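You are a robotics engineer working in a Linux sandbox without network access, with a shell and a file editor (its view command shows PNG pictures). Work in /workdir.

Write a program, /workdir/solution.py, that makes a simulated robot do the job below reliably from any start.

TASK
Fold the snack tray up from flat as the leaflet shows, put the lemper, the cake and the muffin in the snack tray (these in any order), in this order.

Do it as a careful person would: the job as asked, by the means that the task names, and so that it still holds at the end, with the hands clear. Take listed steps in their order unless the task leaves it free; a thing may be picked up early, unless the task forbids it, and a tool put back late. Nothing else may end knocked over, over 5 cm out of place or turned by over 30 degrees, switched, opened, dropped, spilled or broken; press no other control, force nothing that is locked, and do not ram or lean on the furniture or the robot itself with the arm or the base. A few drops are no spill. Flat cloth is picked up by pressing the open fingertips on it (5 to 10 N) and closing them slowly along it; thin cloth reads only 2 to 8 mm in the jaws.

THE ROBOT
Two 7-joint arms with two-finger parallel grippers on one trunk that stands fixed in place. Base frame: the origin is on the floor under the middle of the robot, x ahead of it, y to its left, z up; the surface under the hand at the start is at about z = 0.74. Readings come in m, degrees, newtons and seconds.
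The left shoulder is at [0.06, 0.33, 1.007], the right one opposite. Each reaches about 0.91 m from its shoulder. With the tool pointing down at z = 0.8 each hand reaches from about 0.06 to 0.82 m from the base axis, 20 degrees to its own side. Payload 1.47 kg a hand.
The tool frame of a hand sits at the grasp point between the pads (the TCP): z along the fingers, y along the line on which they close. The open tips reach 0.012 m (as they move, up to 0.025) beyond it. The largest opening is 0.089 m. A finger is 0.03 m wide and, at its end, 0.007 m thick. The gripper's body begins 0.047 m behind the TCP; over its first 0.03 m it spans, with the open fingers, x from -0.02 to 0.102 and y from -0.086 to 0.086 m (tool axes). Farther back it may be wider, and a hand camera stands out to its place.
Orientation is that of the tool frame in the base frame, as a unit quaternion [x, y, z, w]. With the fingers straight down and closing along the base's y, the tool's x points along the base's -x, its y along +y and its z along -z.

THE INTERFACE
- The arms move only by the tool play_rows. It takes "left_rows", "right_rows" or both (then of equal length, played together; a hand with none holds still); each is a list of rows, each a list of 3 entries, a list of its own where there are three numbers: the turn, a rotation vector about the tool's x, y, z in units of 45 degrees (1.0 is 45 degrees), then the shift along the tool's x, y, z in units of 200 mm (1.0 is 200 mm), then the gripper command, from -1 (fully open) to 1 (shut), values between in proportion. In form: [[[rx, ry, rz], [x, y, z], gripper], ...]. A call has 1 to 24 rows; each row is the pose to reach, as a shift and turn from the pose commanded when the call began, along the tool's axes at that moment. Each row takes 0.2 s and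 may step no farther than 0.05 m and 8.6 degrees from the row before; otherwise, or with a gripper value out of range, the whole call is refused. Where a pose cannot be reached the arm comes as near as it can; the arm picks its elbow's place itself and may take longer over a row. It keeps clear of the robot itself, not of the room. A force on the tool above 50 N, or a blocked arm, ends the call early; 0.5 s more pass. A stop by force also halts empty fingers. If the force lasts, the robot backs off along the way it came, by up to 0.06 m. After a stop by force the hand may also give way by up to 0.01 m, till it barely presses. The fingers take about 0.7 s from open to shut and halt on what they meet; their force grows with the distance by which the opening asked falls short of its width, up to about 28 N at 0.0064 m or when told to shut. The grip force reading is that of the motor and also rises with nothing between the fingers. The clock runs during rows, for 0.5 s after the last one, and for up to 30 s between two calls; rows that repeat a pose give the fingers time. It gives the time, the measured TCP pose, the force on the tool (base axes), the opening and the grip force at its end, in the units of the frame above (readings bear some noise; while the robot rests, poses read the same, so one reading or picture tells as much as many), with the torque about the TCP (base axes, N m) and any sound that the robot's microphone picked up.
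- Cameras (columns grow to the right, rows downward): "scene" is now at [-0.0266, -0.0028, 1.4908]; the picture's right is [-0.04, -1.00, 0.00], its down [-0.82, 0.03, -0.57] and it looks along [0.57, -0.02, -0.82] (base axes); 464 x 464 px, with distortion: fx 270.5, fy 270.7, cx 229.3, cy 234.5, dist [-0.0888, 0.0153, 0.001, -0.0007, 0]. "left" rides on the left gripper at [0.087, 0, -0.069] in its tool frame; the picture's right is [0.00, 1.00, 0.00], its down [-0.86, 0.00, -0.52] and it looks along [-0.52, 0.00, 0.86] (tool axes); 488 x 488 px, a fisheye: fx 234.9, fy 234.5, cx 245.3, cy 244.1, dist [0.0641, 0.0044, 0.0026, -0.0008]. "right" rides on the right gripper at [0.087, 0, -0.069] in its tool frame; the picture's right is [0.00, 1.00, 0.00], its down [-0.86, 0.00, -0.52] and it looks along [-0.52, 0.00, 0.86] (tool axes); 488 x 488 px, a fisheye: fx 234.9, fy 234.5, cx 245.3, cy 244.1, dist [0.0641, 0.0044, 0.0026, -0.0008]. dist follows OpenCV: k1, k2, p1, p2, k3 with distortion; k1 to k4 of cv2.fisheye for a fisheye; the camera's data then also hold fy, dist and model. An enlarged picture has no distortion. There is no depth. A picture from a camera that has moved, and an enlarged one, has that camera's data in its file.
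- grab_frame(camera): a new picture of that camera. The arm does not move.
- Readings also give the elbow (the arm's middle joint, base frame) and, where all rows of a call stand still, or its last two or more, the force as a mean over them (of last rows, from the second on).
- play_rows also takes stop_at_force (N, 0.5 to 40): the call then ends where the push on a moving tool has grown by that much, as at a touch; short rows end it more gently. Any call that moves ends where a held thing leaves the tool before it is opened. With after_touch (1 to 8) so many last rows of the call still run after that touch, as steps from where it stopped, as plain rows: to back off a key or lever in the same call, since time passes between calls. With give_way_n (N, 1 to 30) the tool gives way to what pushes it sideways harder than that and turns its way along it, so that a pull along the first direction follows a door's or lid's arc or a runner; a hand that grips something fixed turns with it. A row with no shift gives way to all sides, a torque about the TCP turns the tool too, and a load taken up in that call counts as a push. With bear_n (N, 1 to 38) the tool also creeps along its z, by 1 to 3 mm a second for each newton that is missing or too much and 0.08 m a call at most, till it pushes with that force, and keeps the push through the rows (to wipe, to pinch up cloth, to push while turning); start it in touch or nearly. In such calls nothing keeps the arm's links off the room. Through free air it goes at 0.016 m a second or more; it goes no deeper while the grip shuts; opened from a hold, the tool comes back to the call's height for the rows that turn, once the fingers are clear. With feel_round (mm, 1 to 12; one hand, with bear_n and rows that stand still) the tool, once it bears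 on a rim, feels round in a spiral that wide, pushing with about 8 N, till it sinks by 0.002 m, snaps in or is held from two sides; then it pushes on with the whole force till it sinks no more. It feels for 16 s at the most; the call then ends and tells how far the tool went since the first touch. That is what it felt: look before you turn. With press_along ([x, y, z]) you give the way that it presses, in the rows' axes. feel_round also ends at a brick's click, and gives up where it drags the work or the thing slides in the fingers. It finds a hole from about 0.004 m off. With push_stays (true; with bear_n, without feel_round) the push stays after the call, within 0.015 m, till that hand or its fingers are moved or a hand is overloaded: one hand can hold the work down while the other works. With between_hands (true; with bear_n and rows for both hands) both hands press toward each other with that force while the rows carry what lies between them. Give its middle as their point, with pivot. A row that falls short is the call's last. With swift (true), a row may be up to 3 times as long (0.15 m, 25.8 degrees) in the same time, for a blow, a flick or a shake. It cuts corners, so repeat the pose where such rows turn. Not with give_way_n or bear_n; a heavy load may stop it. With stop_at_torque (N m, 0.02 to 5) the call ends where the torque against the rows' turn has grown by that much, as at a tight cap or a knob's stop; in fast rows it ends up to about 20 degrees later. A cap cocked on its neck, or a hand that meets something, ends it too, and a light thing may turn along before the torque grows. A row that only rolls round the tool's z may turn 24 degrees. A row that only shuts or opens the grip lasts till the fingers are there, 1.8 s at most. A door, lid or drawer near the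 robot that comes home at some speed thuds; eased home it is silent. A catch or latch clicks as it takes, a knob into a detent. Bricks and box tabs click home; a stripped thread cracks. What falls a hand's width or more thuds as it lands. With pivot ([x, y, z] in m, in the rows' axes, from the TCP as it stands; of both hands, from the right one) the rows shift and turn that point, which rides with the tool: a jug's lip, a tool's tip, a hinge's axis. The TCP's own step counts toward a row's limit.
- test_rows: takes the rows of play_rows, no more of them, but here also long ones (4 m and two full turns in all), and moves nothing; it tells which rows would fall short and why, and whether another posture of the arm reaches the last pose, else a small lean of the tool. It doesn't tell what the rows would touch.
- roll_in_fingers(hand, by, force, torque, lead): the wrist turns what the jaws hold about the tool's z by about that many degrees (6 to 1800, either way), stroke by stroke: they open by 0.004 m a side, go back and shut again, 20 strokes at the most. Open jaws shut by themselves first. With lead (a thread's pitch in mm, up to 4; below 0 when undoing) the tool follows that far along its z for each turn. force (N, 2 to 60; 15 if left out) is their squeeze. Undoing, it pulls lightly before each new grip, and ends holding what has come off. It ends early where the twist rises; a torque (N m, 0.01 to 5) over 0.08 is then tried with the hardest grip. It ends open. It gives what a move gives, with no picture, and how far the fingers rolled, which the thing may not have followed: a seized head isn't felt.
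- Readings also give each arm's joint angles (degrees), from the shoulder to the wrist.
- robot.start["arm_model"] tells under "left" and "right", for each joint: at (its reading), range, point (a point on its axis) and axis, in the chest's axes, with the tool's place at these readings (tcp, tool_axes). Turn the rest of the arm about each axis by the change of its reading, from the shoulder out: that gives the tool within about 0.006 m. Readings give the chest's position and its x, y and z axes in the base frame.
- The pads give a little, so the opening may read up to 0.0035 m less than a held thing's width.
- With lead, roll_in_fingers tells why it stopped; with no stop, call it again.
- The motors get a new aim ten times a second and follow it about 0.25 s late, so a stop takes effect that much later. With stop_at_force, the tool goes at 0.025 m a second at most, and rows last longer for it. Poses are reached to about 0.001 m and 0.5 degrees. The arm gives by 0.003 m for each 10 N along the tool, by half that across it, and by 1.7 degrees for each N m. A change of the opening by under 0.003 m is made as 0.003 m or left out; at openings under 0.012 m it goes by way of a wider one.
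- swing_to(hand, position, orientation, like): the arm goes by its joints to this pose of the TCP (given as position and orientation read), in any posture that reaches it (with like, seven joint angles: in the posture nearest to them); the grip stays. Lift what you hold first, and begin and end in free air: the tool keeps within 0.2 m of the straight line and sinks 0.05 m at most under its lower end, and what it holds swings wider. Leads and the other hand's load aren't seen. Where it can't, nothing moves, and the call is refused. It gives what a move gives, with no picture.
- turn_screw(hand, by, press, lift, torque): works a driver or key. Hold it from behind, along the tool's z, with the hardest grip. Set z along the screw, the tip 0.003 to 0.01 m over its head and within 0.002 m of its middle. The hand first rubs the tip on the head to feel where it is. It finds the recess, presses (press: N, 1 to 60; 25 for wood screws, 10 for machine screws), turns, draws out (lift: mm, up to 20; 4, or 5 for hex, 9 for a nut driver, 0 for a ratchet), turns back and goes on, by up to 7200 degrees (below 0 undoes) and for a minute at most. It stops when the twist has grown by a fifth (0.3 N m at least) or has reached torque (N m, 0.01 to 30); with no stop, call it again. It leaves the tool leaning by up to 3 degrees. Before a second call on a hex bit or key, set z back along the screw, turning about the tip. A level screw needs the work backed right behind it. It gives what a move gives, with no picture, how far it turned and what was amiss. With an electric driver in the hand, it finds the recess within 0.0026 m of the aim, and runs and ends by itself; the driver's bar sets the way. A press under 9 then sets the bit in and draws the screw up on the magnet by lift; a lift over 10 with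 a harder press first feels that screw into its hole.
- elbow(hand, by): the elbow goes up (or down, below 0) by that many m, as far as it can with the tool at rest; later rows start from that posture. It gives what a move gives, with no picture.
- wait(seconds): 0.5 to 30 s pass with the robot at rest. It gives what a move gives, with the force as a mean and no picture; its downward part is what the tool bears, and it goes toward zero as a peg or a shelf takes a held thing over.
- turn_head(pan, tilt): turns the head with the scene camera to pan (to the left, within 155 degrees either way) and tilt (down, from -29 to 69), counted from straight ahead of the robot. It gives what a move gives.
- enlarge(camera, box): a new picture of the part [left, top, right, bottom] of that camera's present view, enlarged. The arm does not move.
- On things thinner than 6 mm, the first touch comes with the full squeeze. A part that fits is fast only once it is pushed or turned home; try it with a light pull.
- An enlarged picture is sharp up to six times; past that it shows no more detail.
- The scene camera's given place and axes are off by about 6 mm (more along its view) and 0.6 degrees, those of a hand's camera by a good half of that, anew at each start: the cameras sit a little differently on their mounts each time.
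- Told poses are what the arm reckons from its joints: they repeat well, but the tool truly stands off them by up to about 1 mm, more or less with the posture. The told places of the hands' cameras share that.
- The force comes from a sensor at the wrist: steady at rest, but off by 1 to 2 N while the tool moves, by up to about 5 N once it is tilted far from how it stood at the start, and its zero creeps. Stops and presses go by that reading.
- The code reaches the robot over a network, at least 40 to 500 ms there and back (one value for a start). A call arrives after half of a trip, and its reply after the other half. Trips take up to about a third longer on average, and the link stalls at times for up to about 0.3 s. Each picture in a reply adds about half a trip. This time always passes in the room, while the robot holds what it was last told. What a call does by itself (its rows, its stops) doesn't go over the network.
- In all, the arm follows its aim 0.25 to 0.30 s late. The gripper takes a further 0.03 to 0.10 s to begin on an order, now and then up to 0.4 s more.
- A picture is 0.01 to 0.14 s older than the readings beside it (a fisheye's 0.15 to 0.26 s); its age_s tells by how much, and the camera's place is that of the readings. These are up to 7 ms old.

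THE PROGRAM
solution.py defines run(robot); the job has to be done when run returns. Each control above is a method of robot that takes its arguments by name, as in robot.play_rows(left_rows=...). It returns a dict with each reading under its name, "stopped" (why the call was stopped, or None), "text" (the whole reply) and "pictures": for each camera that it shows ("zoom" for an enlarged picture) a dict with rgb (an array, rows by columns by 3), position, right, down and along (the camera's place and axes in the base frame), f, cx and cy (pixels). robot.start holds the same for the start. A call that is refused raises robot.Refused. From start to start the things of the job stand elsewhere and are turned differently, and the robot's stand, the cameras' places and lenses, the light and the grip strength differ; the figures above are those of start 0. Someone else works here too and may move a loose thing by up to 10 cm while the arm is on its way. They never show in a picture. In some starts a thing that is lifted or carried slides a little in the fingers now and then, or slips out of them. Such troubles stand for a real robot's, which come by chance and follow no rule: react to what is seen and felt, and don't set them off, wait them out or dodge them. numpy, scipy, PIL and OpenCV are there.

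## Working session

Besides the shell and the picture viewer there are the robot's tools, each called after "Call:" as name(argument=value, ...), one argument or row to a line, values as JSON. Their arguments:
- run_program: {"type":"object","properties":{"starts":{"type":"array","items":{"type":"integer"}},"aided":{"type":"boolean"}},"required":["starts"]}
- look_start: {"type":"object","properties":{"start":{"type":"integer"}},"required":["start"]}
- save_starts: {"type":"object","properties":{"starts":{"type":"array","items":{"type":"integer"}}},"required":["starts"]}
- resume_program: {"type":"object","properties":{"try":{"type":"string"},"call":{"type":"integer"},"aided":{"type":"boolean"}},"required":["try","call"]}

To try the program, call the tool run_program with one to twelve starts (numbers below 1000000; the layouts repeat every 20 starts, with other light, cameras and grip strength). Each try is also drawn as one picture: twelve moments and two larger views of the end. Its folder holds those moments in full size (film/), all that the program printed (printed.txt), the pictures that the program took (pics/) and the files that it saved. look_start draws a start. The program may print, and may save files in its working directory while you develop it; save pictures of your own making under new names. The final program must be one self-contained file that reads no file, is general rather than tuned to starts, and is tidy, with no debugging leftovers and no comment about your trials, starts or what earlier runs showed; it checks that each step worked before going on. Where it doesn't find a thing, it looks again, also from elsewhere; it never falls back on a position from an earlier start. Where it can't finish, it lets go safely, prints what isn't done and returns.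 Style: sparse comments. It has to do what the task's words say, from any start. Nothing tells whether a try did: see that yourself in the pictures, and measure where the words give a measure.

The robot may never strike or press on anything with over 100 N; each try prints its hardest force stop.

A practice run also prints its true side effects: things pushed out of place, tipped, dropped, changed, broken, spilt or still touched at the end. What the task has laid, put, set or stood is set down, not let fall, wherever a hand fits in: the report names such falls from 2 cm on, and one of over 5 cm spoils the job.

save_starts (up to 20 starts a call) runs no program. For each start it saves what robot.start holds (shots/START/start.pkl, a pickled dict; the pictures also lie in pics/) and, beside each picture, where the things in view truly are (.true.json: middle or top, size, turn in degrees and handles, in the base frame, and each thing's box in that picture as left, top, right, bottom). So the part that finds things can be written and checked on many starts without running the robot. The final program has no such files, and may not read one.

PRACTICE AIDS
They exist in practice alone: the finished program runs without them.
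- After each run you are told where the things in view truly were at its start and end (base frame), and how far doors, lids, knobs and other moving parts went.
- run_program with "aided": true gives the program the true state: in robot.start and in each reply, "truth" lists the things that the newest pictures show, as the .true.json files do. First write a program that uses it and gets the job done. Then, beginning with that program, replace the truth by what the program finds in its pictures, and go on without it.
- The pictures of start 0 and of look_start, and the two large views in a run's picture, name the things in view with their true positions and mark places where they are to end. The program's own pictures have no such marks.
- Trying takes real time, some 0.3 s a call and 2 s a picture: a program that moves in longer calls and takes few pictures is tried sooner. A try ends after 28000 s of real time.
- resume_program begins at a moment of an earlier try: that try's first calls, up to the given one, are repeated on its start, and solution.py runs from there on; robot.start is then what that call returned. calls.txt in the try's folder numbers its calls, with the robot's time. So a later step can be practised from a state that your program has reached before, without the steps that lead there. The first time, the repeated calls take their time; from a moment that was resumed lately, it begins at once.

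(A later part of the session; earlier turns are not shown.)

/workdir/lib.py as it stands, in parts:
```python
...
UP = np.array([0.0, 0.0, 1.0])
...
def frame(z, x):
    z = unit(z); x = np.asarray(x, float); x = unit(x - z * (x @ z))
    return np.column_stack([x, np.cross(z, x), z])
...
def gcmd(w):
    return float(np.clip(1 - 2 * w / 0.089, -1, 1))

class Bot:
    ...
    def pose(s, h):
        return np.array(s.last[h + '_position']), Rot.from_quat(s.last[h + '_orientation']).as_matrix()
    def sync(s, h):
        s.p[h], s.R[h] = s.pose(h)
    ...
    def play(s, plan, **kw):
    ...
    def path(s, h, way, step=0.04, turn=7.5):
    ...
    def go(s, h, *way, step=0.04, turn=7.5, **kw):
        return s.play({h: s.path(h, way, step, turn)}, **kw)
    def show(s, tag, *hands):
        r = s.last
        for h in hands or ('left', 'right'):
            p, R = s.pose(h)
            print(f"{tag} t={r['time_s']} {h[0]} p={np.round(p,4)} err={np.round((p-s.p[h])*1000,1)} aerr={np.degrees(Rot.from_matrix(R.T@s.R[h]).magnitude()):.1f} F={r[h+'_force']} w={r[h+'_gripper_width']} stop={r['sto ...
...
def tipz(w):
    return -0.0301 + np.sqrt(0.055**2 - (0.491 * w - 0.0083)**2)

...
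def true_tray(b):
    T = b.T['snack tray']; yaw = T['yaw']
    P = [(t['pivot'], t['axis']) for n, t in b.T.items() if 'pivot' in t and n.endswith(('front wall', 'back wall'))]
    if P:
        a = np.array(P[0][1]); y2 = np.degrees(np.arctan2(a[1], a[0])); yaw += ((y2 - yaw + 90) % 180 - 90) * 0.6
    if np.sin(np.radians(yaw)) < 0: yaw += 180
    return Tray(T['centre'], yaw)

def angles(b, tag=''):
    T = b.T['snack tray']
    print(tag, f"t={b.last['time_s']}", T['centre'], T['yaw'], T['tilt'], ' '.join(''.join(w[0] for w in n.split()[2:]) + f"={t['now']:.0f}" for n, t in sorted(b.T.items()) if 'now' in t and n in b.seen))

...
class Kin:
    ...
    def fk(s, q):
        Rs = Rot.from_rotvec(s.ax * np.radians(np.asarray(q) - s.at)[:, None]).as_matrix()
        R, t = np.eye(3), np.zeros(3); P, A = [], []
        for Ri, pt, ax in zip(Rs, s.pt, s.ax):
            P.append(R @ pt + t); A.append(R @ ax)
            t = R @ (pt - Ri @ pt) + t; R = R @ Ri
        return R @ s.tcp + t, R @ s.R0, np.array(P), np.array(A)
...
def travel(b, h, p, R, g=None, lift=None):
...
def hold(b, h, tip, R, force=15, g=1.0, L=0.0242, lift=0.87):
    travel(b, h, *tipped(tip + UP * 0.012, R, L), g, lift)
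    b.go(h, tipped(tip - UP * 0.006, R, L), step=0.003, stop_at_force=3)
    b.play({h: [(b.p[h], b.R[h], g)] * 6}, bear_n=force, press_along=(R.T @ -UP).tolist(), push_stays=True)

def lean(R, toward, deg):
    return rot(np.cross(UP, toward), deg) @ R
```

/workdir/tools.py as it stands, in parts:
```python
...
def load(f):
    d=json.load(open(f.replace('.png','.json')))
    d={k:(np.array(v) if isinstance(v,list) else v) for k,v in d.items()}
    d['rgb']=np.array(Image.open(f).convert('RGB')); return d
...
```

```bash
cd /workdir && cat tools.py mont.py && ls runs shots/18 shots/18/pics && cat runs/012_start18/solution.py | tail -60
```

```text
exec(open('/workdir/lib.py').read())
import json, cv2, glob, pickle
from PIL import Image
np.set_printoptions(suppress=True, precision=4, linewidth=200)
def load(f):
    d=json.load(open(f.replace('.png','.json')))
    d={k:(np.array(v) if isinstance(v,list) else v) for k,v in d.items()}
    d['rgb']=np.array(Image.open(f).convert('RGB')); return d
def rect(pic,T,ur,vr,z,res):
    U,V=np.meshgrid(np.arange(ur[0],ur[1],res*np.sign(ur[1]-ur[0])),np.arange(vr[0],vr[1],res*np.sign(vr[1]-vr[0])))
    P=T.c+U[...,None]*T.u+V[...,None]*T.v+UP*z
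    q=project(pic,P).astype(np.float32)
    return cv2.remap(pic['rgb'],q[...,0],q[...,1],cv2.INTER_CUBIC)
import sys
from PIL import Image
out,cols,size=sys.argv[1],int(sys.argv[2]),int(sys.argv[3])
fs=sys.argv[4:]
rows=(len(fs)+cols-1)//cols
W=Image.new('RGB',(size*cols,size*rows))
for k,f in enumerate(fs):
    im=Image.open(f).convert('RGB'); s=size/max(im.size)
    W.paste(im.resize((int(im.size[0]*s),int(im.size[1]*s)),Image.LANCZOS),(size*(k%cols),size*(k//cols)))
W.save(out)
runs:
002_start14
003_start14
004_start18
005_start18
006_start18
007_start18
008_start18
009_start18
010_start18
011_start18
012_start18
013_start18
014_start18

shots/18:
pics
start.pkl

shots/18/pics:
000_left.json
000_left.png
000_left.true.json
000_right.json
000_right.png
000_right.true.json
000_scene.json
000_scene.png
000_scene.true.json
        return q, np.linalg.norm(e)
    def posture(s, p, R):
        sh = s.pt[0]; q = np.array([0, 10, 0, 120, 0, 60, 0.0])
        pp = s.fk(q)[0]
        q[0] = s.ax[0][2] * np.degrees(np.arctan2(*(p - sh)[1::-1]) - np.arctan2(*(pp - sh)[1::-1]))
        return s.ik(p, R, q)

def travel(b, h, p, R, g=None, lift=None):
    K = Kin(b.r.start, h); q0 = np.array(b.last[h + '_joint angles']); q1, e = K.posture(np.asarray(p), R)
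    if e > 0.002: print('travel: unreachable', h, np.round(p, 3), round(e, 3))
    p0 = b.p[h]; n = int(max(np.abs(q1 - q0).max() / 6, np.linalg.norm(p - p0) / 0.04)) + 1
    way = []
    if lift is not None and p0[2] < lift: p0 = np.r_[p0[:2], lift]; way.append((p0, None))
    p1 = np.r_[p[:2], max(p[2], lift or 0)]
    for k in range(1, n):
        way.append((p0 + (p1 - p0) * k / n, K.fk(q0 + (q1 - q0) * k / n)[1], g))
    way += [(p1, R, g)] + ([(p, R, g)] if p1[2] > p[2] else [])
    rep = b.go(h, *way, turn=8.4, step=0.048)
    dq = np.abs(np.array(rep[h + '_joint angles']) - q1).max()
    if dq > 25: print('posture', h, rep[h + '_joint angles'], np.round(q1))
    return rep

def hold(b, h, tip, R, force=15, g=1.0, L=0.0242, lift=0.87):
    travel(b, h, *tipped(tip + UP * 0.012, R, L), g, lift)
    b.go(h, tipped(tip - UP * 0.006, R, L), step=0.003, stop_at_force=3)
    b.play({h: [(b.p[h], b.R[h], g)] * 6}, bear_n=force, press_along=(R.T @ -UP).tolist(), push_stays=True)

def lean(R, toward, deg):
    return rot(np.cross(UP, toward), deg) @ R
np.set_printoptions(suppress=True, precision=4, linewidth=200)
def run(robot):
    b = Bot(robot); T0 = true_tray(b)
    RH = lean(frame(-UP, T0.u), T0.u, 15)
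    hold(b,'left',T0(0.02,0.072,0.003),RH,20); b.show('hold','left')
    T=true_tray(b); o=-T.u; h='right'
    F=frame(-UP,-T0.v); s=np.sign(F[:,1]@o)
    w=0.04; off=np.array([0,s*w/2,tipz(w)]); g=gcmd(w); N=5
    def at(a,z,ln=6):
        R=lean(F,o,ln); return (T(-a,0.078,z) - R@off, R, g)
    cur = lambda: np.array([(b.p[h]+b.R[h]@off-T.c)@o, (b.p[h]+b.R[h]@off-T.c)[2]])
    bw=lambda: b.T['snack tray left back ear']['now']
    def st():
        f=np.array([b.last[h+'_force']@o,b.last[h+'_force'][2]]); r=cur()-[0.0945,0.0015]
        return f"{np.round(cur()*1000,1)} F={np.round(f,1)} M={-(r[0]*f[1]-r[1]*f[0]):.3f} ear={bw()} w={b.last[h+'_gripper_width']} {b.T['snack tray']['centre']} H={b.last['left_force']} {b.last['left_position']}"
    travel(b,h,*at(0.15,0.006), lift=0.80)
    b.go(h, at(0.15,-0.005), step=0.002, stop_at_force=3)
    z0=cur()[1]
    b.play({h:[at(0.15,z0)]*8}, bear_n=N, press_along=(b.R[h].T@-o).tolist(), push_stays=True); print(st())
    for k,d in enumerate((4,4,6,8,10,10,12,12)):
        r=cur()-[0.0945,0.0015]; L=np.hypot(*r); a0=np.arctan2(r[1],r[0]); aa=a0+np.radians(d)*np.arange(1,7)/6; am=aa[2]
        b.play({h:[at(0.0945+L*np.cos(a),0.0015+L*np.sin(a)) for a in aa]}, bear_n=N, press_along=(b.R[h].T@-(o*np.cos(am)+UP*np.sin(am))).tolist(), push_stays=True); print(st())
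        if k>1 and bw()<2: return
    c=cur(); b.go(h, at(c[0]+0.03,c[1]+0.01), at(0.17,c[1]+0.01), at(0.17,0.012),step=0.01); print('released',st())
    b.note(robot.wait(seconds=10)); print(st())
    for a,z in ((0.0945,0.025),(0.08,0.025),(0.065,0.02)):
        b.go(h, at(0.13,0.015,35), at(a,z,35), step=0.005); A=st()
        b.go(h, at(0.14,0.015,35), step=0.01); r0=bw()
        b.note(robot.wait(seconds=5)); print(A,'released',r0,bw())
    for k in range(2):
        b.note(robot.wait(seconds=30)); print(bw())
```

View /workdir/start0/pics/000_scene.png

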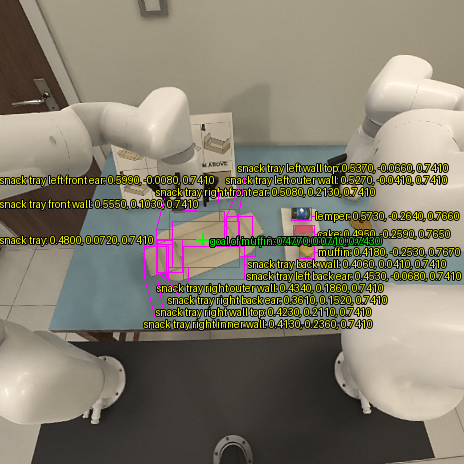

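```bash
cd /workdir && cat > t.py <<'E'
import json,glob
for s in range(20):
    T={}
    for f in glob.glob(f'shots/{s}/pics/000_*.true.json'):
        d=json.load(open(f))
        for t in (d['things'] if isinstance(d,dict) else d): T[t['name']]=t
    o=f"{s:2d} "
    for n,t in T.items():
        if n.startswith('snack tray '): continue
        if n in('snack tray',) or 'board' in n or 'leaflet' in n:
            o+=f" | {n[:12]} {t['centre'][0]:.2f},{t['centre'][1]:.2f} {t.get('yaw')}"
    print(o)
d=json.load(open('shots/18/pics/000_scene.true.json'))
for t in (d['things'] if isinstance(d,dict) else d):
    if t['name'] in('snack tray','snack tray left outer wall','snack tray left wall top','snack tray left inner wall','snack tray front wall','snack tray left front ear','muffin'): print(t)
E
python3 t.py
```

```text
 0  | snack tray 0.48,0.07 112.0
 1  | snack tray 0.44,0.27 -75.0 | cake board 0.41,-0.09 -78.0 | tray leaflet 0.66,0.43 -85.0
 2  | snack tray 0.45,0.28 -84.0 | cake board 0.45,-0.05 134.0
 3  | snack tray 0.45,0.14 -63.0
 4  | snack tray 0.56,0.19 -71.0 | cake board 0.59,-0.13 116.0
 5  | snack tray 0.47,0.26 66.0 | cake board 0.58,-0.07 -1.0
 6  | snack tray 0.47,0.25 29.0 | cake board 0.58,-0.09 70.0
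 7  | snack tray 0.46,0.09 -104.0 | cake board 0.53,-0.28 -97.0
 8  | snack tray 0.39,0.13 -123.0 | cake board 0.47,-0.20 -111.0 | tray leaflet 0.67,0.27 -109.0
 9  | snack tray 0.57,0.29 132.0 | cake board 0.47,-0.15 58.0
10  | snack tray 0.63,0.09 -79.0 | cake board 0.67,-0.24 -116.0
11  | snack tray 0.48,0.21 33.0 | cake board 0.62,-0.19 -152.0
12  | snack tray 0.37,0.13 -141.0 | cake board 0.40,-0.17 -141.0
13  | snack tray 0.47,0.12 -105.0
14  | snack tray 0.46,0.30 -89.0 | tray leaflet 0.78,0.31 -76.0 | cake board 0.53,-0.10 -124.0
15  | snack tray 0.47,0.27 -85.0 | cake board 0.49,-0.17 -1.0
16  | snack tray 0.46,0.26 85.0 | cake board 0.56,-0.10 130.0
17  | snack tray 0.39,0.19 106.0 | cake board 0.45,-0.24 153.0 | tray leaflet 0.71,0.23 -96.0
18  | snack tray 0.43,0.12 94.0
19  | snack tray 0.47,0.26 -61.0 | cake board 0.44,-0.06 -29.0
{'name': 'snack tray', 'centre': [0.427, 0.116, 0.741], 'size': [0.196, 0.113, 0.003], 'yaw': 94.0, 'tilt': 0, 'foot_top_z': [0.74, 0.743], 'box': [166, 237, 222, 269]}
{'name': 'muffin', 'centre': [0.599, -0.276, 0.767], 'size': [0.044, 0.043, 0.036], 'yaw': -148.0, 'tilt': 0, 'foot_top_z': [0.749, 0.785], 'box': [288, 204, 299, 215]}
{'name': 'snack tray front wall', 'centre': [0.507, 0.121, 0.741], 'moves': 'turns', 'axis': [0.07, -1.0, 0.0], 'pivot': [0.483, 0.12, 0.741], 'now': -0.0, 'shut_open': [90.0, 0.0], 'box': [169, 227, 219, 242]}
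{'name': 'snack tray left outer wall', 'centre': [0.436, -0.007, 0.741], 'moves': 'turns', 'axis': [-1.0, -0.07, 0.0], 'pivot': [0.434, 0.018, 0.741], 'now': 0.0, 'shut_open': [90.0, 0.0], 'box': [220, 235, 236, 264]}
{'name': 'snack tray left front ear', 'centre': [0.514, 0.002, 0.741], 'handles': [[0.512, -0.018, 0.741]], 'moves': 'turns', 'axis': [-1.0, -0.07, 0.0], 'pivot': [0.515, 0.027, 0.741], 'now': -0.0, 'shut_open': [90.0, 0.0], 'box': [218, 228, 232, 236]}
{'name': 'snack tray left wall top', 'centre': [0.438, -0.034, 0.741], 'moves': 'turns', 'axis': [-1.0, -0.07, 0.0], 'pivot': [0.437, -0.03, 0.741], 'now': -0.0, 'shut_open': [90.0, 0.0], 'box': [232, 236, 237, 262]}
```

```bash
cd /workdir && python3 mont.py v/all.png 5 330 $(for s in $(seq 0 19); do echo shots/$s/pics/000_scene.png; done)
```

```text
(no output)
```

View /workdir/v/all.png

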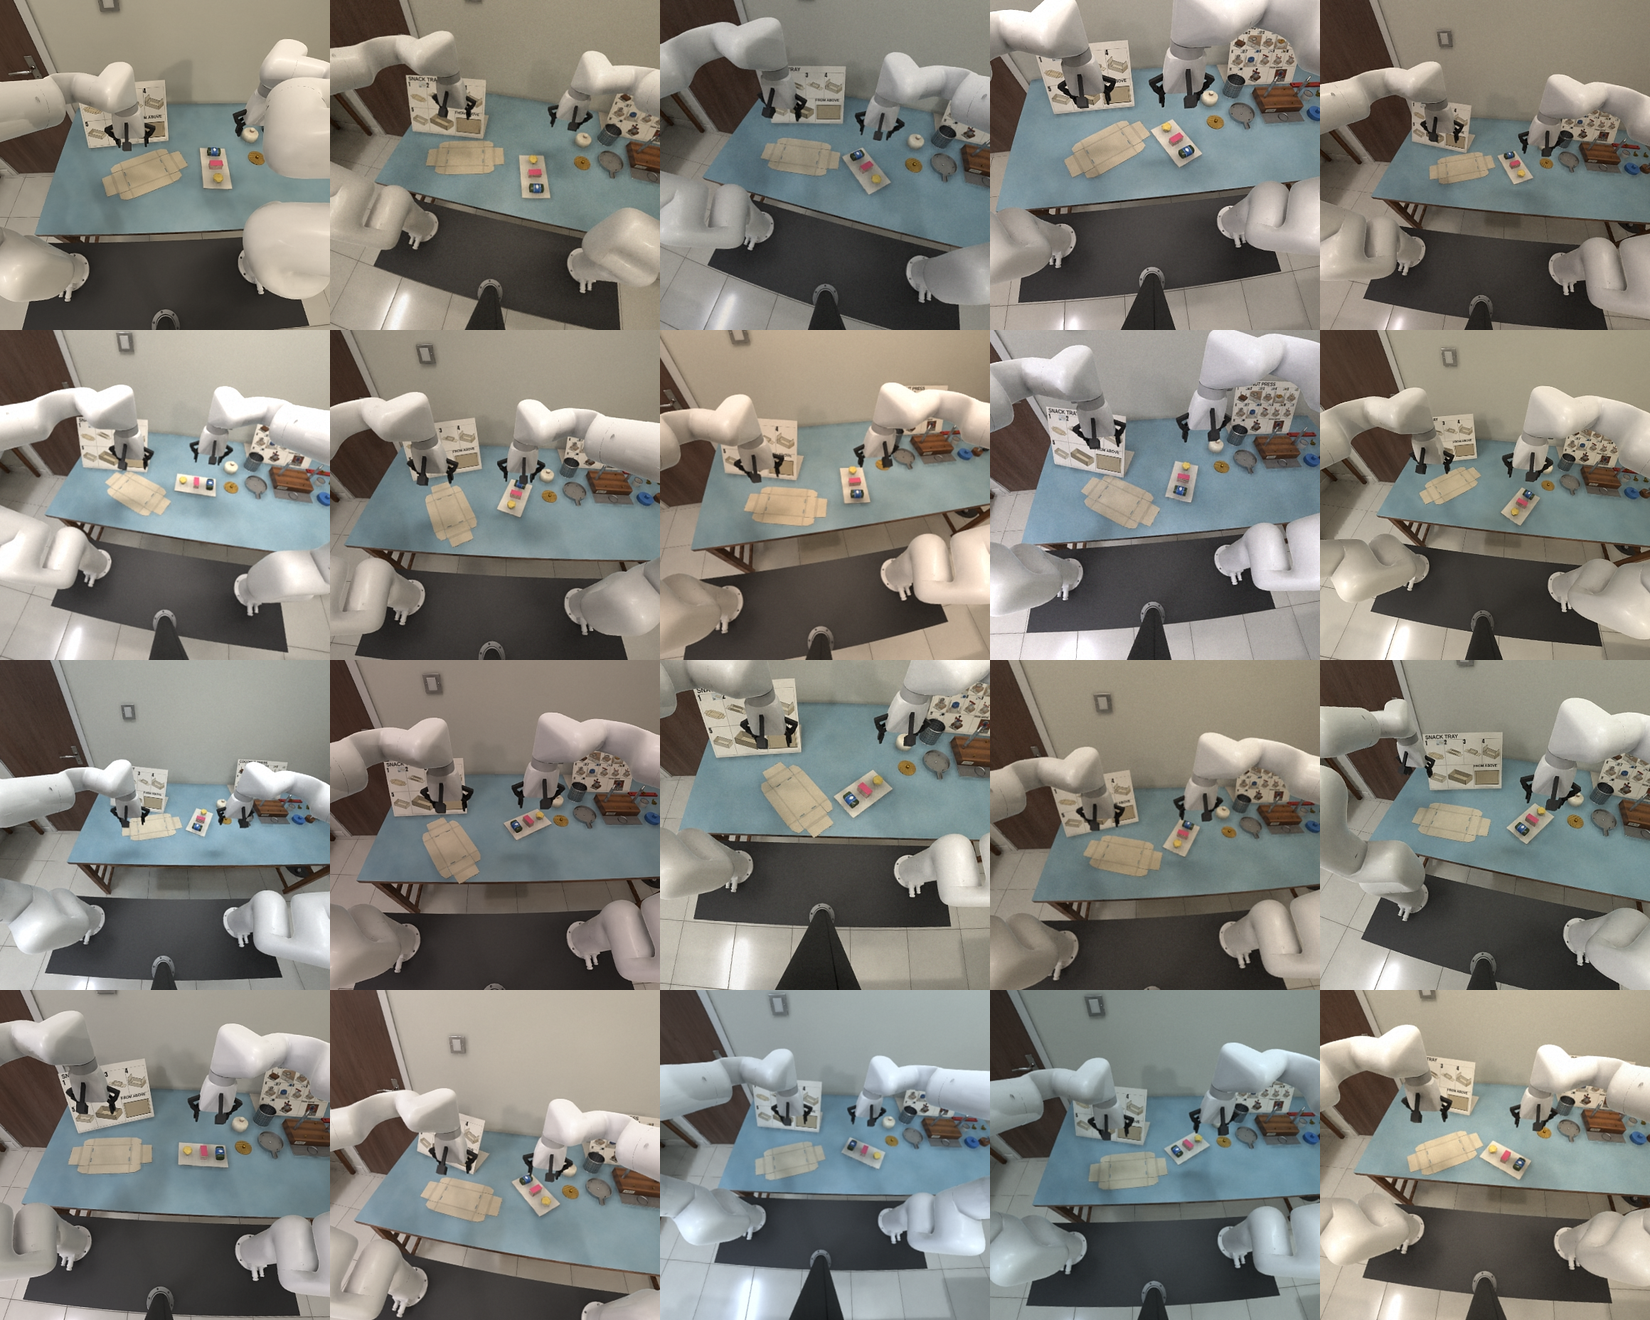

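```bash
cd /workdir && cat >> lib.py <<'E'

np.set_printoptions(suppress=True, precision=4, linewidth=200)
class Flap:
    """Poses of the outer pad's tip corner in the plane of a fold: a outward from the hinge, z above it."""
    def __init__(s, b, h, hinge, o, cam, w):
        s.b, s.h, s.H, s.o, s.w = b, h, hinge, o, w
        s.F = frame(-UP, cam); s.s = np.sign(s.F[:, 1] @ o)
    def off(s, w, side=1):
        return np.array([0, side * s.s * w / 2, tipz(w)])
    def at(s, a, z, ln, w=None, side=1):
        w = s.w if w is None else w; R = lean(s.F, s.o, ln)
        return (s.H + s.o * a + UP * z - R @ s.off(w, side), R, gcmd(w))
    def arc(s, r, th, ln, w=None):
        return s.at(r * np.cos(np.radians(th)), r * np.sin(np.radians(th)), ln, w)
    def now(s, side=1):
        p, R = s.b.pose(s.h); d = p + R @ s.off(s.b.last[s.h + '_gripper_width'], side) - s.H
        return np.array([d @ s.o, d[2]])
    def force(s):
        f = np.array(s.b.last[s.h + '_force']); return np.array([f @ s.o, f[2]])
    def st(s, tag, *names):
        b = s.b; T = b.T['snack tray']; oh = 'left' if s.h == 'right' else 'right'
        print(tag, f"tip={np.round(s.now()*1000,1)} F={np.round(s.force(),1)} w={b.last[s.h+'_gripper_width']}", [b.T['snack tray ' + n]['now'] for n in names], T['centre'], T['yaw'], T['tilt'], 'H', b.last[oh + '_force'], b.last['stopped'] or '')
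E
cat > e.py <<'E'
def long_wall(b, s, name):
    T = true_tray(b); o = T.v * s; h = 'right'
    hold(b, 'left', T(0.03, -0.004 * s, 0.003), lean(frame(-UP, T.u), T.u, 30), 30, lift=0.84); b.show('hold', 'left')
    T = true_tray(b)
    f = Flap(b, h, T(-0.035, s * 0.0565, 0.0015), o, -T.u, 0.04); N = 10
    travel(b, h, *f.at(0.054, 0.006, 6), lift=0.83)
    b.go(h, f.at(0.054, -0.006, 6), step=0.002, stop_at_force=3); f.st('down', name)
    z0 = f.now()[1]
    b.play({h: [f.at(0.054, z0, 6)] * 8}, bear_n=N, press_along=(b.R[h].T @ -o).tolist(), push_stays=True); f.st('press', name)
    for k, d in enumerate((4, 6, 10, 10, 15, 15)):
        r = f.now(); L = np.hypot(*r); aa = np.degrees(np.arctan2(r[1], r[0])) + d * np.arange(1, 7) / 6; am = np.radians(aa[2])
        b.play({h: [f.arc(L, a, 6) for a in aa]}, bear_n=N, press_along=(b.R[h].T @ -(o * np.cos(am) + UP * np.sin(am))).tolist(), push_stays=True); f.st('carry', name)
        if k > 1 and b.T['snack tray ' + name]['now'] < 2: return
    r = f.now()
    b.go(h, f.at(r[0] - 0.006, r[1] - 0.002, 10), step=0.003); f.st('push', name)
    b.go(h, f.at(0.005, 0.038, 20), step=0.004); f.st('push', name)
    for a0, a1 in ((90, 120), (120, 145), (145, 160), (160, 170), (170, 176)):
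        b.go(h, *[f.arc(0.037, a, 20) for a in np.linspace(a0, a1, 6)]); f.st('over', name)
    b.go(h, *[f.arc(0.037, a, 20) for a in np.linspace(170, 80, 10)], f.at(0.015, 0.037, 20), f.at(0.02, 0.08, 20)); f.st('released', name)
    b.go('left', (b.p['left'] + UP * 0.03,))
def run(robot):
    b = Bot(robot)
    long_wall(b, 1, 'back wall'); angles(b)
    long_wall(b, -1, 'front wall'); angles(b)
E
cat lib.py e.py > solution.py
```

```text
(no output)
```

Call:
run_program(
  starts=[18],
  aided=true,
)

```text
start 18: the program ran to its end; ended at 52 s after 21 calls; force stops 1, the hardest at 50 N; side effects: st box is still touched; picture: runs/015_start18/film.png
truly, at the start (base frame, m): snack tray middle [0.427, 0.116, 0.741], turned 94.0 degrees; lemper middle [0.517, -0.145, 0.766], turned -60.0 degrees; snack tray inside top [0.423, 0.115, 0.743], turned 94.0 degrees; cake middle [0.558, -0.211, 0.765], turned -145.0 degrees; muffin middle [0.599, -0.276, 0.767], turned -148.0 degrees; snack tray front wall middle [0.507, 0.121, 0.741], turned to -0.0 degrees (shut 90.0, open 0.0); snack tray back wall middle [0.347, 0.11, 0.741], turned to -0.0 degrees (shut 90.0, open 0.0); snack tray right outer wall middle [0.418, 0.238, 0.741], turned to 0.0 degrees (shut 90.0, open 0.0); snack tray right front ear middle [0.498, 0.24, 0.741], turned to 0.0 degrees (shut 90.0, open 0.0); snack tray right wall top middle [0.416, 0.265, 0.741], turned to -0.0 degrees (shut 90.0, open 0.0); snack tray right back ear middle [0.339, 0.229, 0.741], turned to -0.0 degrees (shut 90.0, open 0.0); snack tray left outer wall middle [0.436, -0.007, 0.741], turned to 0.0 degrees (shut 90.0, open 0.0); snack tray left front ear middle [0.514, 0.002, 0.741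], turned to -0.0 degrees (shut 90.0, open 0.0); snack tray right inner wall middle [0.414, 0.292, 0.741], turned to -0.0 degrees (shut 90.0, open 0.0); snack tray left back ear middle [0.356, -0.009, 0.741], turned to 0.0 degrees (shut 90.0, open 0.0); snack tray left wall top middle [0.438, -0.034, 0.741], turned to -0.0 degrees (shut 90.0, open 0.0)
truly, at the end (base frame, m): snack tray middle [0.434, 0.116, 0.741], turned 96.0 degrees; lemper middle [0.517, -0.145, 0.766], turned -60.0 degrees; snack tray inside top [0.43, 0.116, 0.743], turned 96.0 degrees; cake middle [0.558, -0.211, 0.765], turned -145.0 degrees; muffin middle [0.599, -0.276, 0.767], turned -148.0 degrees; snack tray front wall middle [0.515, 0.124, 0.742], turned to 0.1 degrees (shut 90.0, open 0.0); snack tray right outer wall middle [0.422, 0.238, 0.742], turned to 0.1 degrees (shut 90.0, open 0.0); snack tray back wall middle [0.354, 0.109, 0.742], turned to 0.4 degrees (shut 90.0, open 0.0); snack tray left front ear middle [0.525, 0.005, 0.742], turned to 0.0 degrees (shut 90.0, open 0.0); snack tray right wall top middle [0.42, 0.266, 0.742], turned to -0.0 degrees (shut 90.0, open 0.0); snack tray right back ear middle [0.344, 0.228, 0.742], turned to 0.0 degrees (shut 90.0, open 0.0); snack tray right front ear middle [0.502, 0.243, 0.742], turned to 0.0 degrees (shut 90.0, open 0.0); snack tray left outer wall middle [0.446, -0.006, 0.742], turned to 0.1 degrees (shut 90.0, open 0.0); snack tray right inner wall middle [0.417, 0.292, 0.742], turned to -0.0 degrees (shut 90.0, open 0.0); snack tray left wall top middle [0.449, -0.033, 0.742], turned to -0.0 degrees (shut 90.0, open 0.0); snack tray left inner wall middle [0.451, -0.059, 0.742], turned to -0.0 degrees (shut 90.0, open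 0.0)
truly, parts that move: snack tray front wall turns from 90 (shut) to 0 (open) degrees: -0 at the start, -0 to 11.2 on the way, 0.1 at the end; snack tray back wall turns from 90 (shut) to 0 (open) degrees: -0 at the start, -0 to 3.5 on the way, 0.4 at the end; snack tray right outer wall turns from 90 (shut) to 0 (open) degrees: 0 at the start, 0 to 0.1 on the way, 0.1 at the end; snack tray right front ear turns from 90 (shut) to 0 (open) degrees: 0 at the start, 0 to 0 on the way, 0 at the end; snack tray right wall top turns from 90 (shut) to 0 (open) degrees: -0 at the start, -0 to -0 on the way, -0 at the end; snack tray right back ear turns from 90 (shut) to 0 (open) degrees: -0 at the start, -0 to -0 on the way, 0 at the end; snack tray left outer wall turns from 90 (shut) to 0 (open) degrees: 0 at the start, 0 to 0.1 on the way, 0.1 at the end; snack tray left front ear turns from 90 (shut) to 0 (open) degrees: -0 at the start, -0 to -0 on the way, 0 at the end
hold t=13.4 l p=[0.429  0.1584 0.7713] err=[0. 0. 0.] aerr=0.0 F=[-9.5, 3.3, 28.3] w=0.0 stop=None
down tip=[54.9 -0.4] F=[-0.3 -0.2] w=0.0403 [0.0] [0.428, 0.115, 0.741] 94.0 0 H [-10.1, 3.3, 30.7] stopped in row 5 (right hand): the force on the tool changed by as much as was asked; the commanded pose now lies on the row's line, as far along as the tool got
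press tip=[43.1 -0.6] F=[8.  3.3] w=0.042 [-0.0] [0.432, 0.116, 0.741] 95.0 0 H [-6.3, 4.1, 30.1] 
carry tip=[38.4  0.4] F=[ 6.9 -0.8] w=0.0416 [1.1] [0.436, 0.117, 0.741] 96.0 0 H [-4.0, 5.5, 31.0] 
carry tip=[37.1  2.9] F=[ 8.7 -1. ] w=0.042 [3.5] [0.437, 0.117, 0.741] 96.0 0 H [-2.7, 5.2, 30.0] 
carry tip=[21.5 11.6] F=[-0.  -0.1] w=0.0403 [0.4] [0.438, 0.117, 0.741] 96.0 0 H [-2.6, 5.3, 30.2] 
 t=34.6 [0.438, 0.117, 0.741] 96.0 0 bw=0 fw=0 lbe=0 liw=-0 low=0 lwt=-0 rbe=0 rfe=0 riw=-0 row=0 rwt=-0
hold t=39.4 l p=[0.4293 0.1578 0.7713] err=[0. 0. 0.] aerr=0.0 F=[-9.4, 3.1, 28.2] w=0.0 stop=None
down tip=[67.9 -0.3] F=[-0.  -0.2] w=0.0403 [0.0] [0.436, 0.117, 0.741] 96.0 0 H [-10.0, 3.2, 30.3] stopped in row 5 (right hand): the force on the tool changed by as much as was asked; the commanded pose now lies on the row's line, as far along as the tool got
press tip=[46.1  2.2] F=[ 9.5 -1. ] w=0.042 [3.0] [0.435, 0.117, 0.741] 96.0 0 H [-10.5, 3.1, 30.9] 
carry tip=[45.3  4.9] F=[ 9.8 -1.4] w=0.042 [6.1] [0.435, 0.117, 0.741] 96.0 0 H [-10.5, 3.0, 30.8] 
carry tip=[44.5  9. ] F=[10.4 -2.4] w=0.0423 [11.2] [0.435, 0.117, 0.741] 96.0 0 H [-10.3, 3.0, 30.8] 
carry tip=[30.6 13.3] F=[-0.1 -0.1] w=0.0403 [0.1] [0.434, 0.116, 0.741] 96.0 0 H [-10.1, 2.9, 30.3] 
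 t=51.5 [0.434, 0.116, 0.741] 96.0 0 bw=0 fw=0 lfe=0 liw=-0 low=0 lwt=-0 rbe=0 rfe=0 riw=-0 row=0 rwt=-0
```

```bash
cd /workdir && cat >> lib.py <<'E'

def bear(b, h, rows, N, along):
    return b.play({h: rows}, bear_n=N, press_along=(b.R[h].T @ along).tolist(), push_stays=True)
def preload(b, h, N, want):
    """Shift a bearing hand till the work pushes it sideways with `want`."""
    for _ in range(2):
        d = (np.array(b.last[h + '_force']) - want) * [1, 1, 0] / 1500
        if np.linalg.norm(d) < 0.001: break
        bear(b, h, b.path(h, [(b.p[h] + d,)], step=0.004) + [(b.p[h] + d, b.R[h], b.g[h])] * 2, N, -UP)
def rise(b, h, z):
    b.go(h, (b.p[h] + UP * 0.015,), step=0.005); b.sync(h); b.go(h, (np.r_[b.p[h][:2], max(z, b.p[h][2])],))
E
cat > e.py <<'E'
def long_wall(b, s, name, N=16):
    T = true_tray(b); o = T.v * s; h = 'right'
    hold(b, 'left', T(0.0, -0.02 * s, 0.003), lean(frame(-UP, T.u), -o, 28), 32, lift=0.84); b.show('hold', 'left')
    preload(b, 'left', 32, -o * 6); b.show('pre', 'left')
    T = true_tray(b)
    f = Flap(b, h, T(0.0, s * 0.0565, 0.0015), o, -T.u, 0.04)
    travel(b, h, *f.at(0.054, 0.006, 6), lift=0.83)
    b.go(h, f.at(0.054, -0.006, 6), step=0.002, stop_at_force=3); f.st('down', name)
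    z0 = f.now()[1]
    bear(b, h, [f.at(0.054, z0, 6)] * 8, N, -o); f.st('press', name)
    for k, d in enumerate((6, 6, 6, 8, 12, 14)):
        r = f.now(); L = np.hypot(*r); aa = np.degrees(np.arctan2(r[1], r[0])) + d * np.arange(1, 7) / 6; am = np.radians(aa[2])
        bear(b, h, [f.arc(L, a, 6) for a in aa], N, -(o * np.cos(am) + UP * np.sin(am))); f.st('carry', name)
        if k > 1 and b.T['snack tray ' + name]['now'] < 2: break
    r = f.now()
    b.go(h, f.at(r[0] + 0.016, r[1] + 0.012, 6), f.at(0.06, 0.06, 6), step=0.004); f.st('rel', name)
    b.sync(h); b.go(h, (b.p[h] + [0, -0.1, 0.03],))
    rise(b, 'left', 0.85)
def run(robot):
    b = Bot(robot)
    long_wall(b, 1, 'back wall'); angles(b)
    long_wall(b, -1, 'front wall'); angles(b)
E
cat lib.py e.py > solution.py
```

```text
(no output)
```

Call:
run_program(
  starts=[18],
  aided=true,
)

```text
start 18: the program crashed; ended at 69 s after 31 calls; force stops 0; side effects: st box is still touched; picture: runs/016_start18/film.png
truly, at the start (base frame, m): snack tray middle [0.427, 0.116, 0.741], turned 94.0 degrees; lemper middle [0.517, -0.145, 0.766], turned -60.0 degrees; snack tray inside top [0.423, 0.115, 0.743], turned 94.0 degrees; cake middle [0.558, -0.211, 0.765], turned -145.0 degrees; muffin middle [0.599, -0.276, 0.767], turned -148.0 degrees; snack tray front wall middle [0.507, 0.121, 0.741], turned to -0.0 degrees (shut 90.0, open 0.0); snack tray back wall middle [0.347, 0.11, 0.741], turned to -0.0 degrees (shut 90.0, open 0.0); snack tray right outer wall middle [0.418, 0.238, 0.741], turned to 0.0 degrees (shut 90.0, open 0.0); snack tray right front ear middle [0.498, 0.24, 0.741], turned to 0.0 degrees (shut 90.0, open 0.0); snack tray right wall top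 middle [0.416, 0.265, 0.741], turned to -0.0 degrees (shut 90.0, open 0.0); snack tray right back ear middle [0.339, 0.229, 0.741], turned to -0.0 degrees (shut 90.0, open 0.0); snack tray left outer wall middle [0.436, -0.007, 0.741], turned to 0.0 degrees (shut 90.0, open 0.0); snack tray left front ear middle [0.514, 0.002, 0.741], turned to -0.0 degrees (shut 90.0, open 0.0); snack tray right inner wall middle [0.414, 0.292, 0.741], turned to -0.0 degrees (shut 90.0, open 0.0); snack tray left back ear middle [0.356, -0.009, 0.741], turned to 0.0 degrees (shut 90.0, open 0.0); snack tray left wall top middle [0.438, -0.034, 0.741], turned to -0.0 degrees (shut 90.0, open 0.0)
truly, at the end (base frame, m): snack tray middle [0.42, 0.116, 0.741], turned 94.0 degrees; lemper middle [0.517, -0.145, 0.766], turned -60.0 degrees; snack tray inside top [0.416, 0.116, 0.743], turned 94.0 degrees; cake middle [0.558, -0.211, 0.765], turned -145.0 degrees; muffin middle [0.599, -0.276, 0.767], turned -148.0 degrees; snack tray front wall middle [0.5, 0.122, 0.742], turned to 0.0 degrees (shut 90.0, open 0.0); snack tray left back ear middle [0.351, -0.008, 0.751], turned to 0.0 degrees (shut 90.0, open 0.0); snack tray right outer wall middle [0.411, 0.238, 0.742], turned to 0.0 degrees (shut 90.0, open 0.0); snack tray right front ear middle [0.49, 0.241, 0.742], turned to 0.0 degrees (shut 90.0, open 0.0); snack tray back wall middle [0.341, 0.111, 0.751], turned to 23.9 degrees (shut 90.0, open 0.0); snack tray left outer wall middle [0.428, -0.006, 0.742], turned to 0.0 degrees (shut 90.0, open 0.0); snack tray right wall top middle [0.409, 0.266, 0.742], turned to -0.0 degrees (shut 90.0, open 0.0); snack tray left wall top middle [0.43, -0.033, 0.742], turned to -0.0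 degrees (shut 90.0, open 0.0); snack tray right back ear middle [0.334, 0.23, 0.751], turned to 0.0 degrees (shut 90.0, open 0.0); snack tray left inner wall middle [0.432, -0.06, 0.742], turned to -0.0 degrees (shut 90.0, open 0.0); snack tray right inner wall middle [0.407, 0.293, 0.742], turned to -0.0 degrees (shut 90.0, open 0.0)
truly, parts that move: snack tray front wall turns from 90 (shut) to 0 (open) degrees: -0 at the start, -0 to -0 on the way, 0 at the end; snack tray back wall turns from 90 (shut) to 0 (open) degrees: -0 at the start, -0 to 54.2 on the way, 23.9 at the end; snack tray right outer wall turns from 90 (shut) to 0 (open) degrees: 0 at the start, 0 to 0 on the way, 0 at the end; snack tray right front ear turns from 90 (shut) to 0 (open) degrees: 0 at the start, 0 to 0 on the way, 0 at the end; snack tray right wall top turns from 90 (shut) to 0 (open) degrees: -0 at the start, -0 to -0 on the way, -0 at the end; snack tray right back ear turns from 90 (shut) to 0 (open) degrees: -0 at the start, -0 to -0 on the way, 0 at the end; snack tray left outer wall turns from 90 (shut) to 0 (open) degrees: 0 at the start, 0 to 0 on the way, 0 at the end; snack tray left front ear turns from 90 (shut) to 0 (open) degrees: -0 at the start, -0 to -0 on the way, 0 at the end
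.2] [0.427, 0.116, 0.741] 94.0 0 H [6.5, 0.4, 30.6] 
carry tip=[46.3  5.5] F=[16.2 -0.9] w=0.0427 [7.3] [0.427, 0.116, 0.741] 94.0 0 H [6.6, 0.6, 30.7] 
carry tip=[45.4 10.2] F=[16.  -0.5] w=0.0427 [13.1] [0.427, 0.116, 0.741] 94.0 0 H [7.0, 0.2, 30.0] 
carry tip=[42.9 17.5] F=[16.2  0.7] w=0.0427 [22.1] [0.427, 0.116, 0.741] 94.0 0 H [6.7, 0.4, 30.6] 
carry tip=[37. 28.] F=[16.   4.9] w=0.0427 [36.4] [0.427, 0.116, 0.741] 94.0 0 H [7.0, 0.3, 30.3] 
carry tip=[26.6 38.5] F=[12.   8.4] w=0.042 [54.2] [0.427, 0.116, 0.741] 94.0 0 H [6.8, 0.4, 30.6] 
rel tip=[52.3 56.3] F=[-0.4 -0.1] w=0.0395 [23.9] [0.427, 0.116, 0.741] 94.0 0 H [6.3, 0.5, 31.1] 
 t=50.4 [0.419, 0.117, 0.741] 94.0 0 bw=24 fw=0 lbe=0 lfe=0 liw=-0 low=0 lwt=-0 rbe=0 rfe=0 row=0 rwt=-0
posture left [-27.4, 80.2, 98.2, 117.7, -80.4, 119.7, 27.8] [  34.    5.   -1.  151.  -87.   16. -149.]
hold t=62.7 l p=[0.4451 0.1493 0.8068] err=[0. 0. 0.] aerr=0.0 F=[0.2, 0.1, 0.3] w=0.0 stop=None
pre t=65.5 l p=[0.4535 0.1498 0.77  ] err=[0. 0. 0.] aerr=0.0 F=[-7.2, 8.6, 28.5] w=0.0 stop=None
posture right [61.9, 6.1, -10.5, 131.9, -7.1, 38.6, 143.7] [ 43.  50.   1.  75.   4.  60. 128.]
down tip=[-99.8  76.1] F=[ 0.  -0.2] w=0.0395 [0.0] [0.42, 0.116, 0.741] 94.0 0 H [-8.5, 8.1, 32.8] 
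Traceback (most recent call last):
  File "solution.py", line 225, in run
    long_wall(b, -1, 'front wall'); angles(b)
    ~~~~~~~~~^^^^^^^^^^^^^^^^^^^^^
  File "solution.py", line 213, in long_wall
    bear(b, h, [f.at(0.054, z0, 6)] * 8, N, -o); f.st('press', name)
    ~~~~^^^^^^^^^^^^^^^^^^^^^^^^^^^^^^^^^^^^^^^
  File "solution.py", line 195, in bear
    return b.play({h: rows}, bear_n=N, press_along=(b.R[h].T @ along).tolist(), push_stays=True)
           ~~~~~~^^^^^^^^^^^^^^^^^^^^^^^^^^^^^^^^^^^^^^^^^^^^^^^^^^^^^^^^^^^^^^^^^^^^^^^^^^^^^^^
  File "solution.py", line 44, in play
    rep = s.note(s.r.play_rows(**{h + '_rows': s.rows(h, v) for h, v in part.items()}, **kw))
                 ~~~~~~~~~~~~~^^^^^^^^^^^^^^^^^^^^^^^^^^^^^^^^^^^^^^^^^^^^^^^^^^^^^^^^^^^^^^
Refused: row 1 steps farther than a row can; nothing moved
```

```bash
cd /workdir && cat > t.py <<'E'
exec(open('tools.py').read())
st=pickle.load(open('shots/18/start.pkl','rb'))
for h in ('left','right'):
    K=Kin(st,h); print(h,K.lim.tolist())
    p,R,P,A=K.fk(np.zeros(7)); print(np.round(P,3).tolist(),np.round(A,2).tolist(),p,R[:,0],R[:,2])
E
python3 t.py; grep -n "swing\|play_rows" runs/016_start18/calls.txt | tail -12 | cut -c1-260
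```

```text
left [[-175.0, 175.0], [-116.0, 118.0], [-175.0, 175.0], [-3.0, 181.0], [-175.0, 175.0], [-95.0, 178.0], [-175.0, 175.0]]
[[0.06, 0.33, 1.007], [0.06, 0.33, 1.007], [0.06, 0.33, 1.3], [0.112, 0.33, 1.3], [0.035, 0.33, 1.642], [0.035, 0.33, 1.642], [-0.041, 0.33, 1.739]] [[0.0, 0.0, -1.0], [-0.0, 1.0, 0.0], [0.0, 0.0, -1.0], [-0.0, 1.0, -0.0], [0.0, 0.0, -1.0], [-0.0, 1.0, -0.0], [0.0, -0.0, -1.0]] [-0.0413  0.33    1.8892] [-1.     -0.0004 -0.0001] [-0.0001  0.0001  1.    ]
right [[-175.0, 175.0], [-116.0, 118.0], [-175.0, 175.0], [-3.0, 181.0], [-175.0, 175.0], [-95.0, 178.0], [-175.0, 175.0]]
[[0.06, -0.33, 1.007], [0.06, -0.33, 1.007], [0.06, -0.33, 1.3], [0.113, -0.33, 1.3], [0.035, -0.33, 1.643], [0.035, -0.33, 1.643], [-0.041, -0.33, 1.74]] [[0.0, 0.0, 1.0], [-0.0, 1.0, 0.0], [0.0, 0.0, 1.0], [-0.0, 1.0, -0.0], [0.0, 0.0, 1.0], [-0.0, 1.0, 0.0], [0.0, -0.0, 1.0]] [-0.0407 -0.3303  1.8893] [-1.     -0.0003  0.    ] [ 0.     -0.0001  1.    ]
19:19 48.1 s play_rows
20:20 49.3 s play_rows
21:21 50.4 s play_rows
22:22 56.4 s play_rows
23:23 57.2 s play_rows
24:24 59.1 s play_rows
25:25 60.9 s play_rows
26:26 62.7 s play_rows
27:27 64.1 s play_rows
28:28 65.5 s play_rows
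29:29 67.2 s play_rows
30:30 69.0 s play_rows
```

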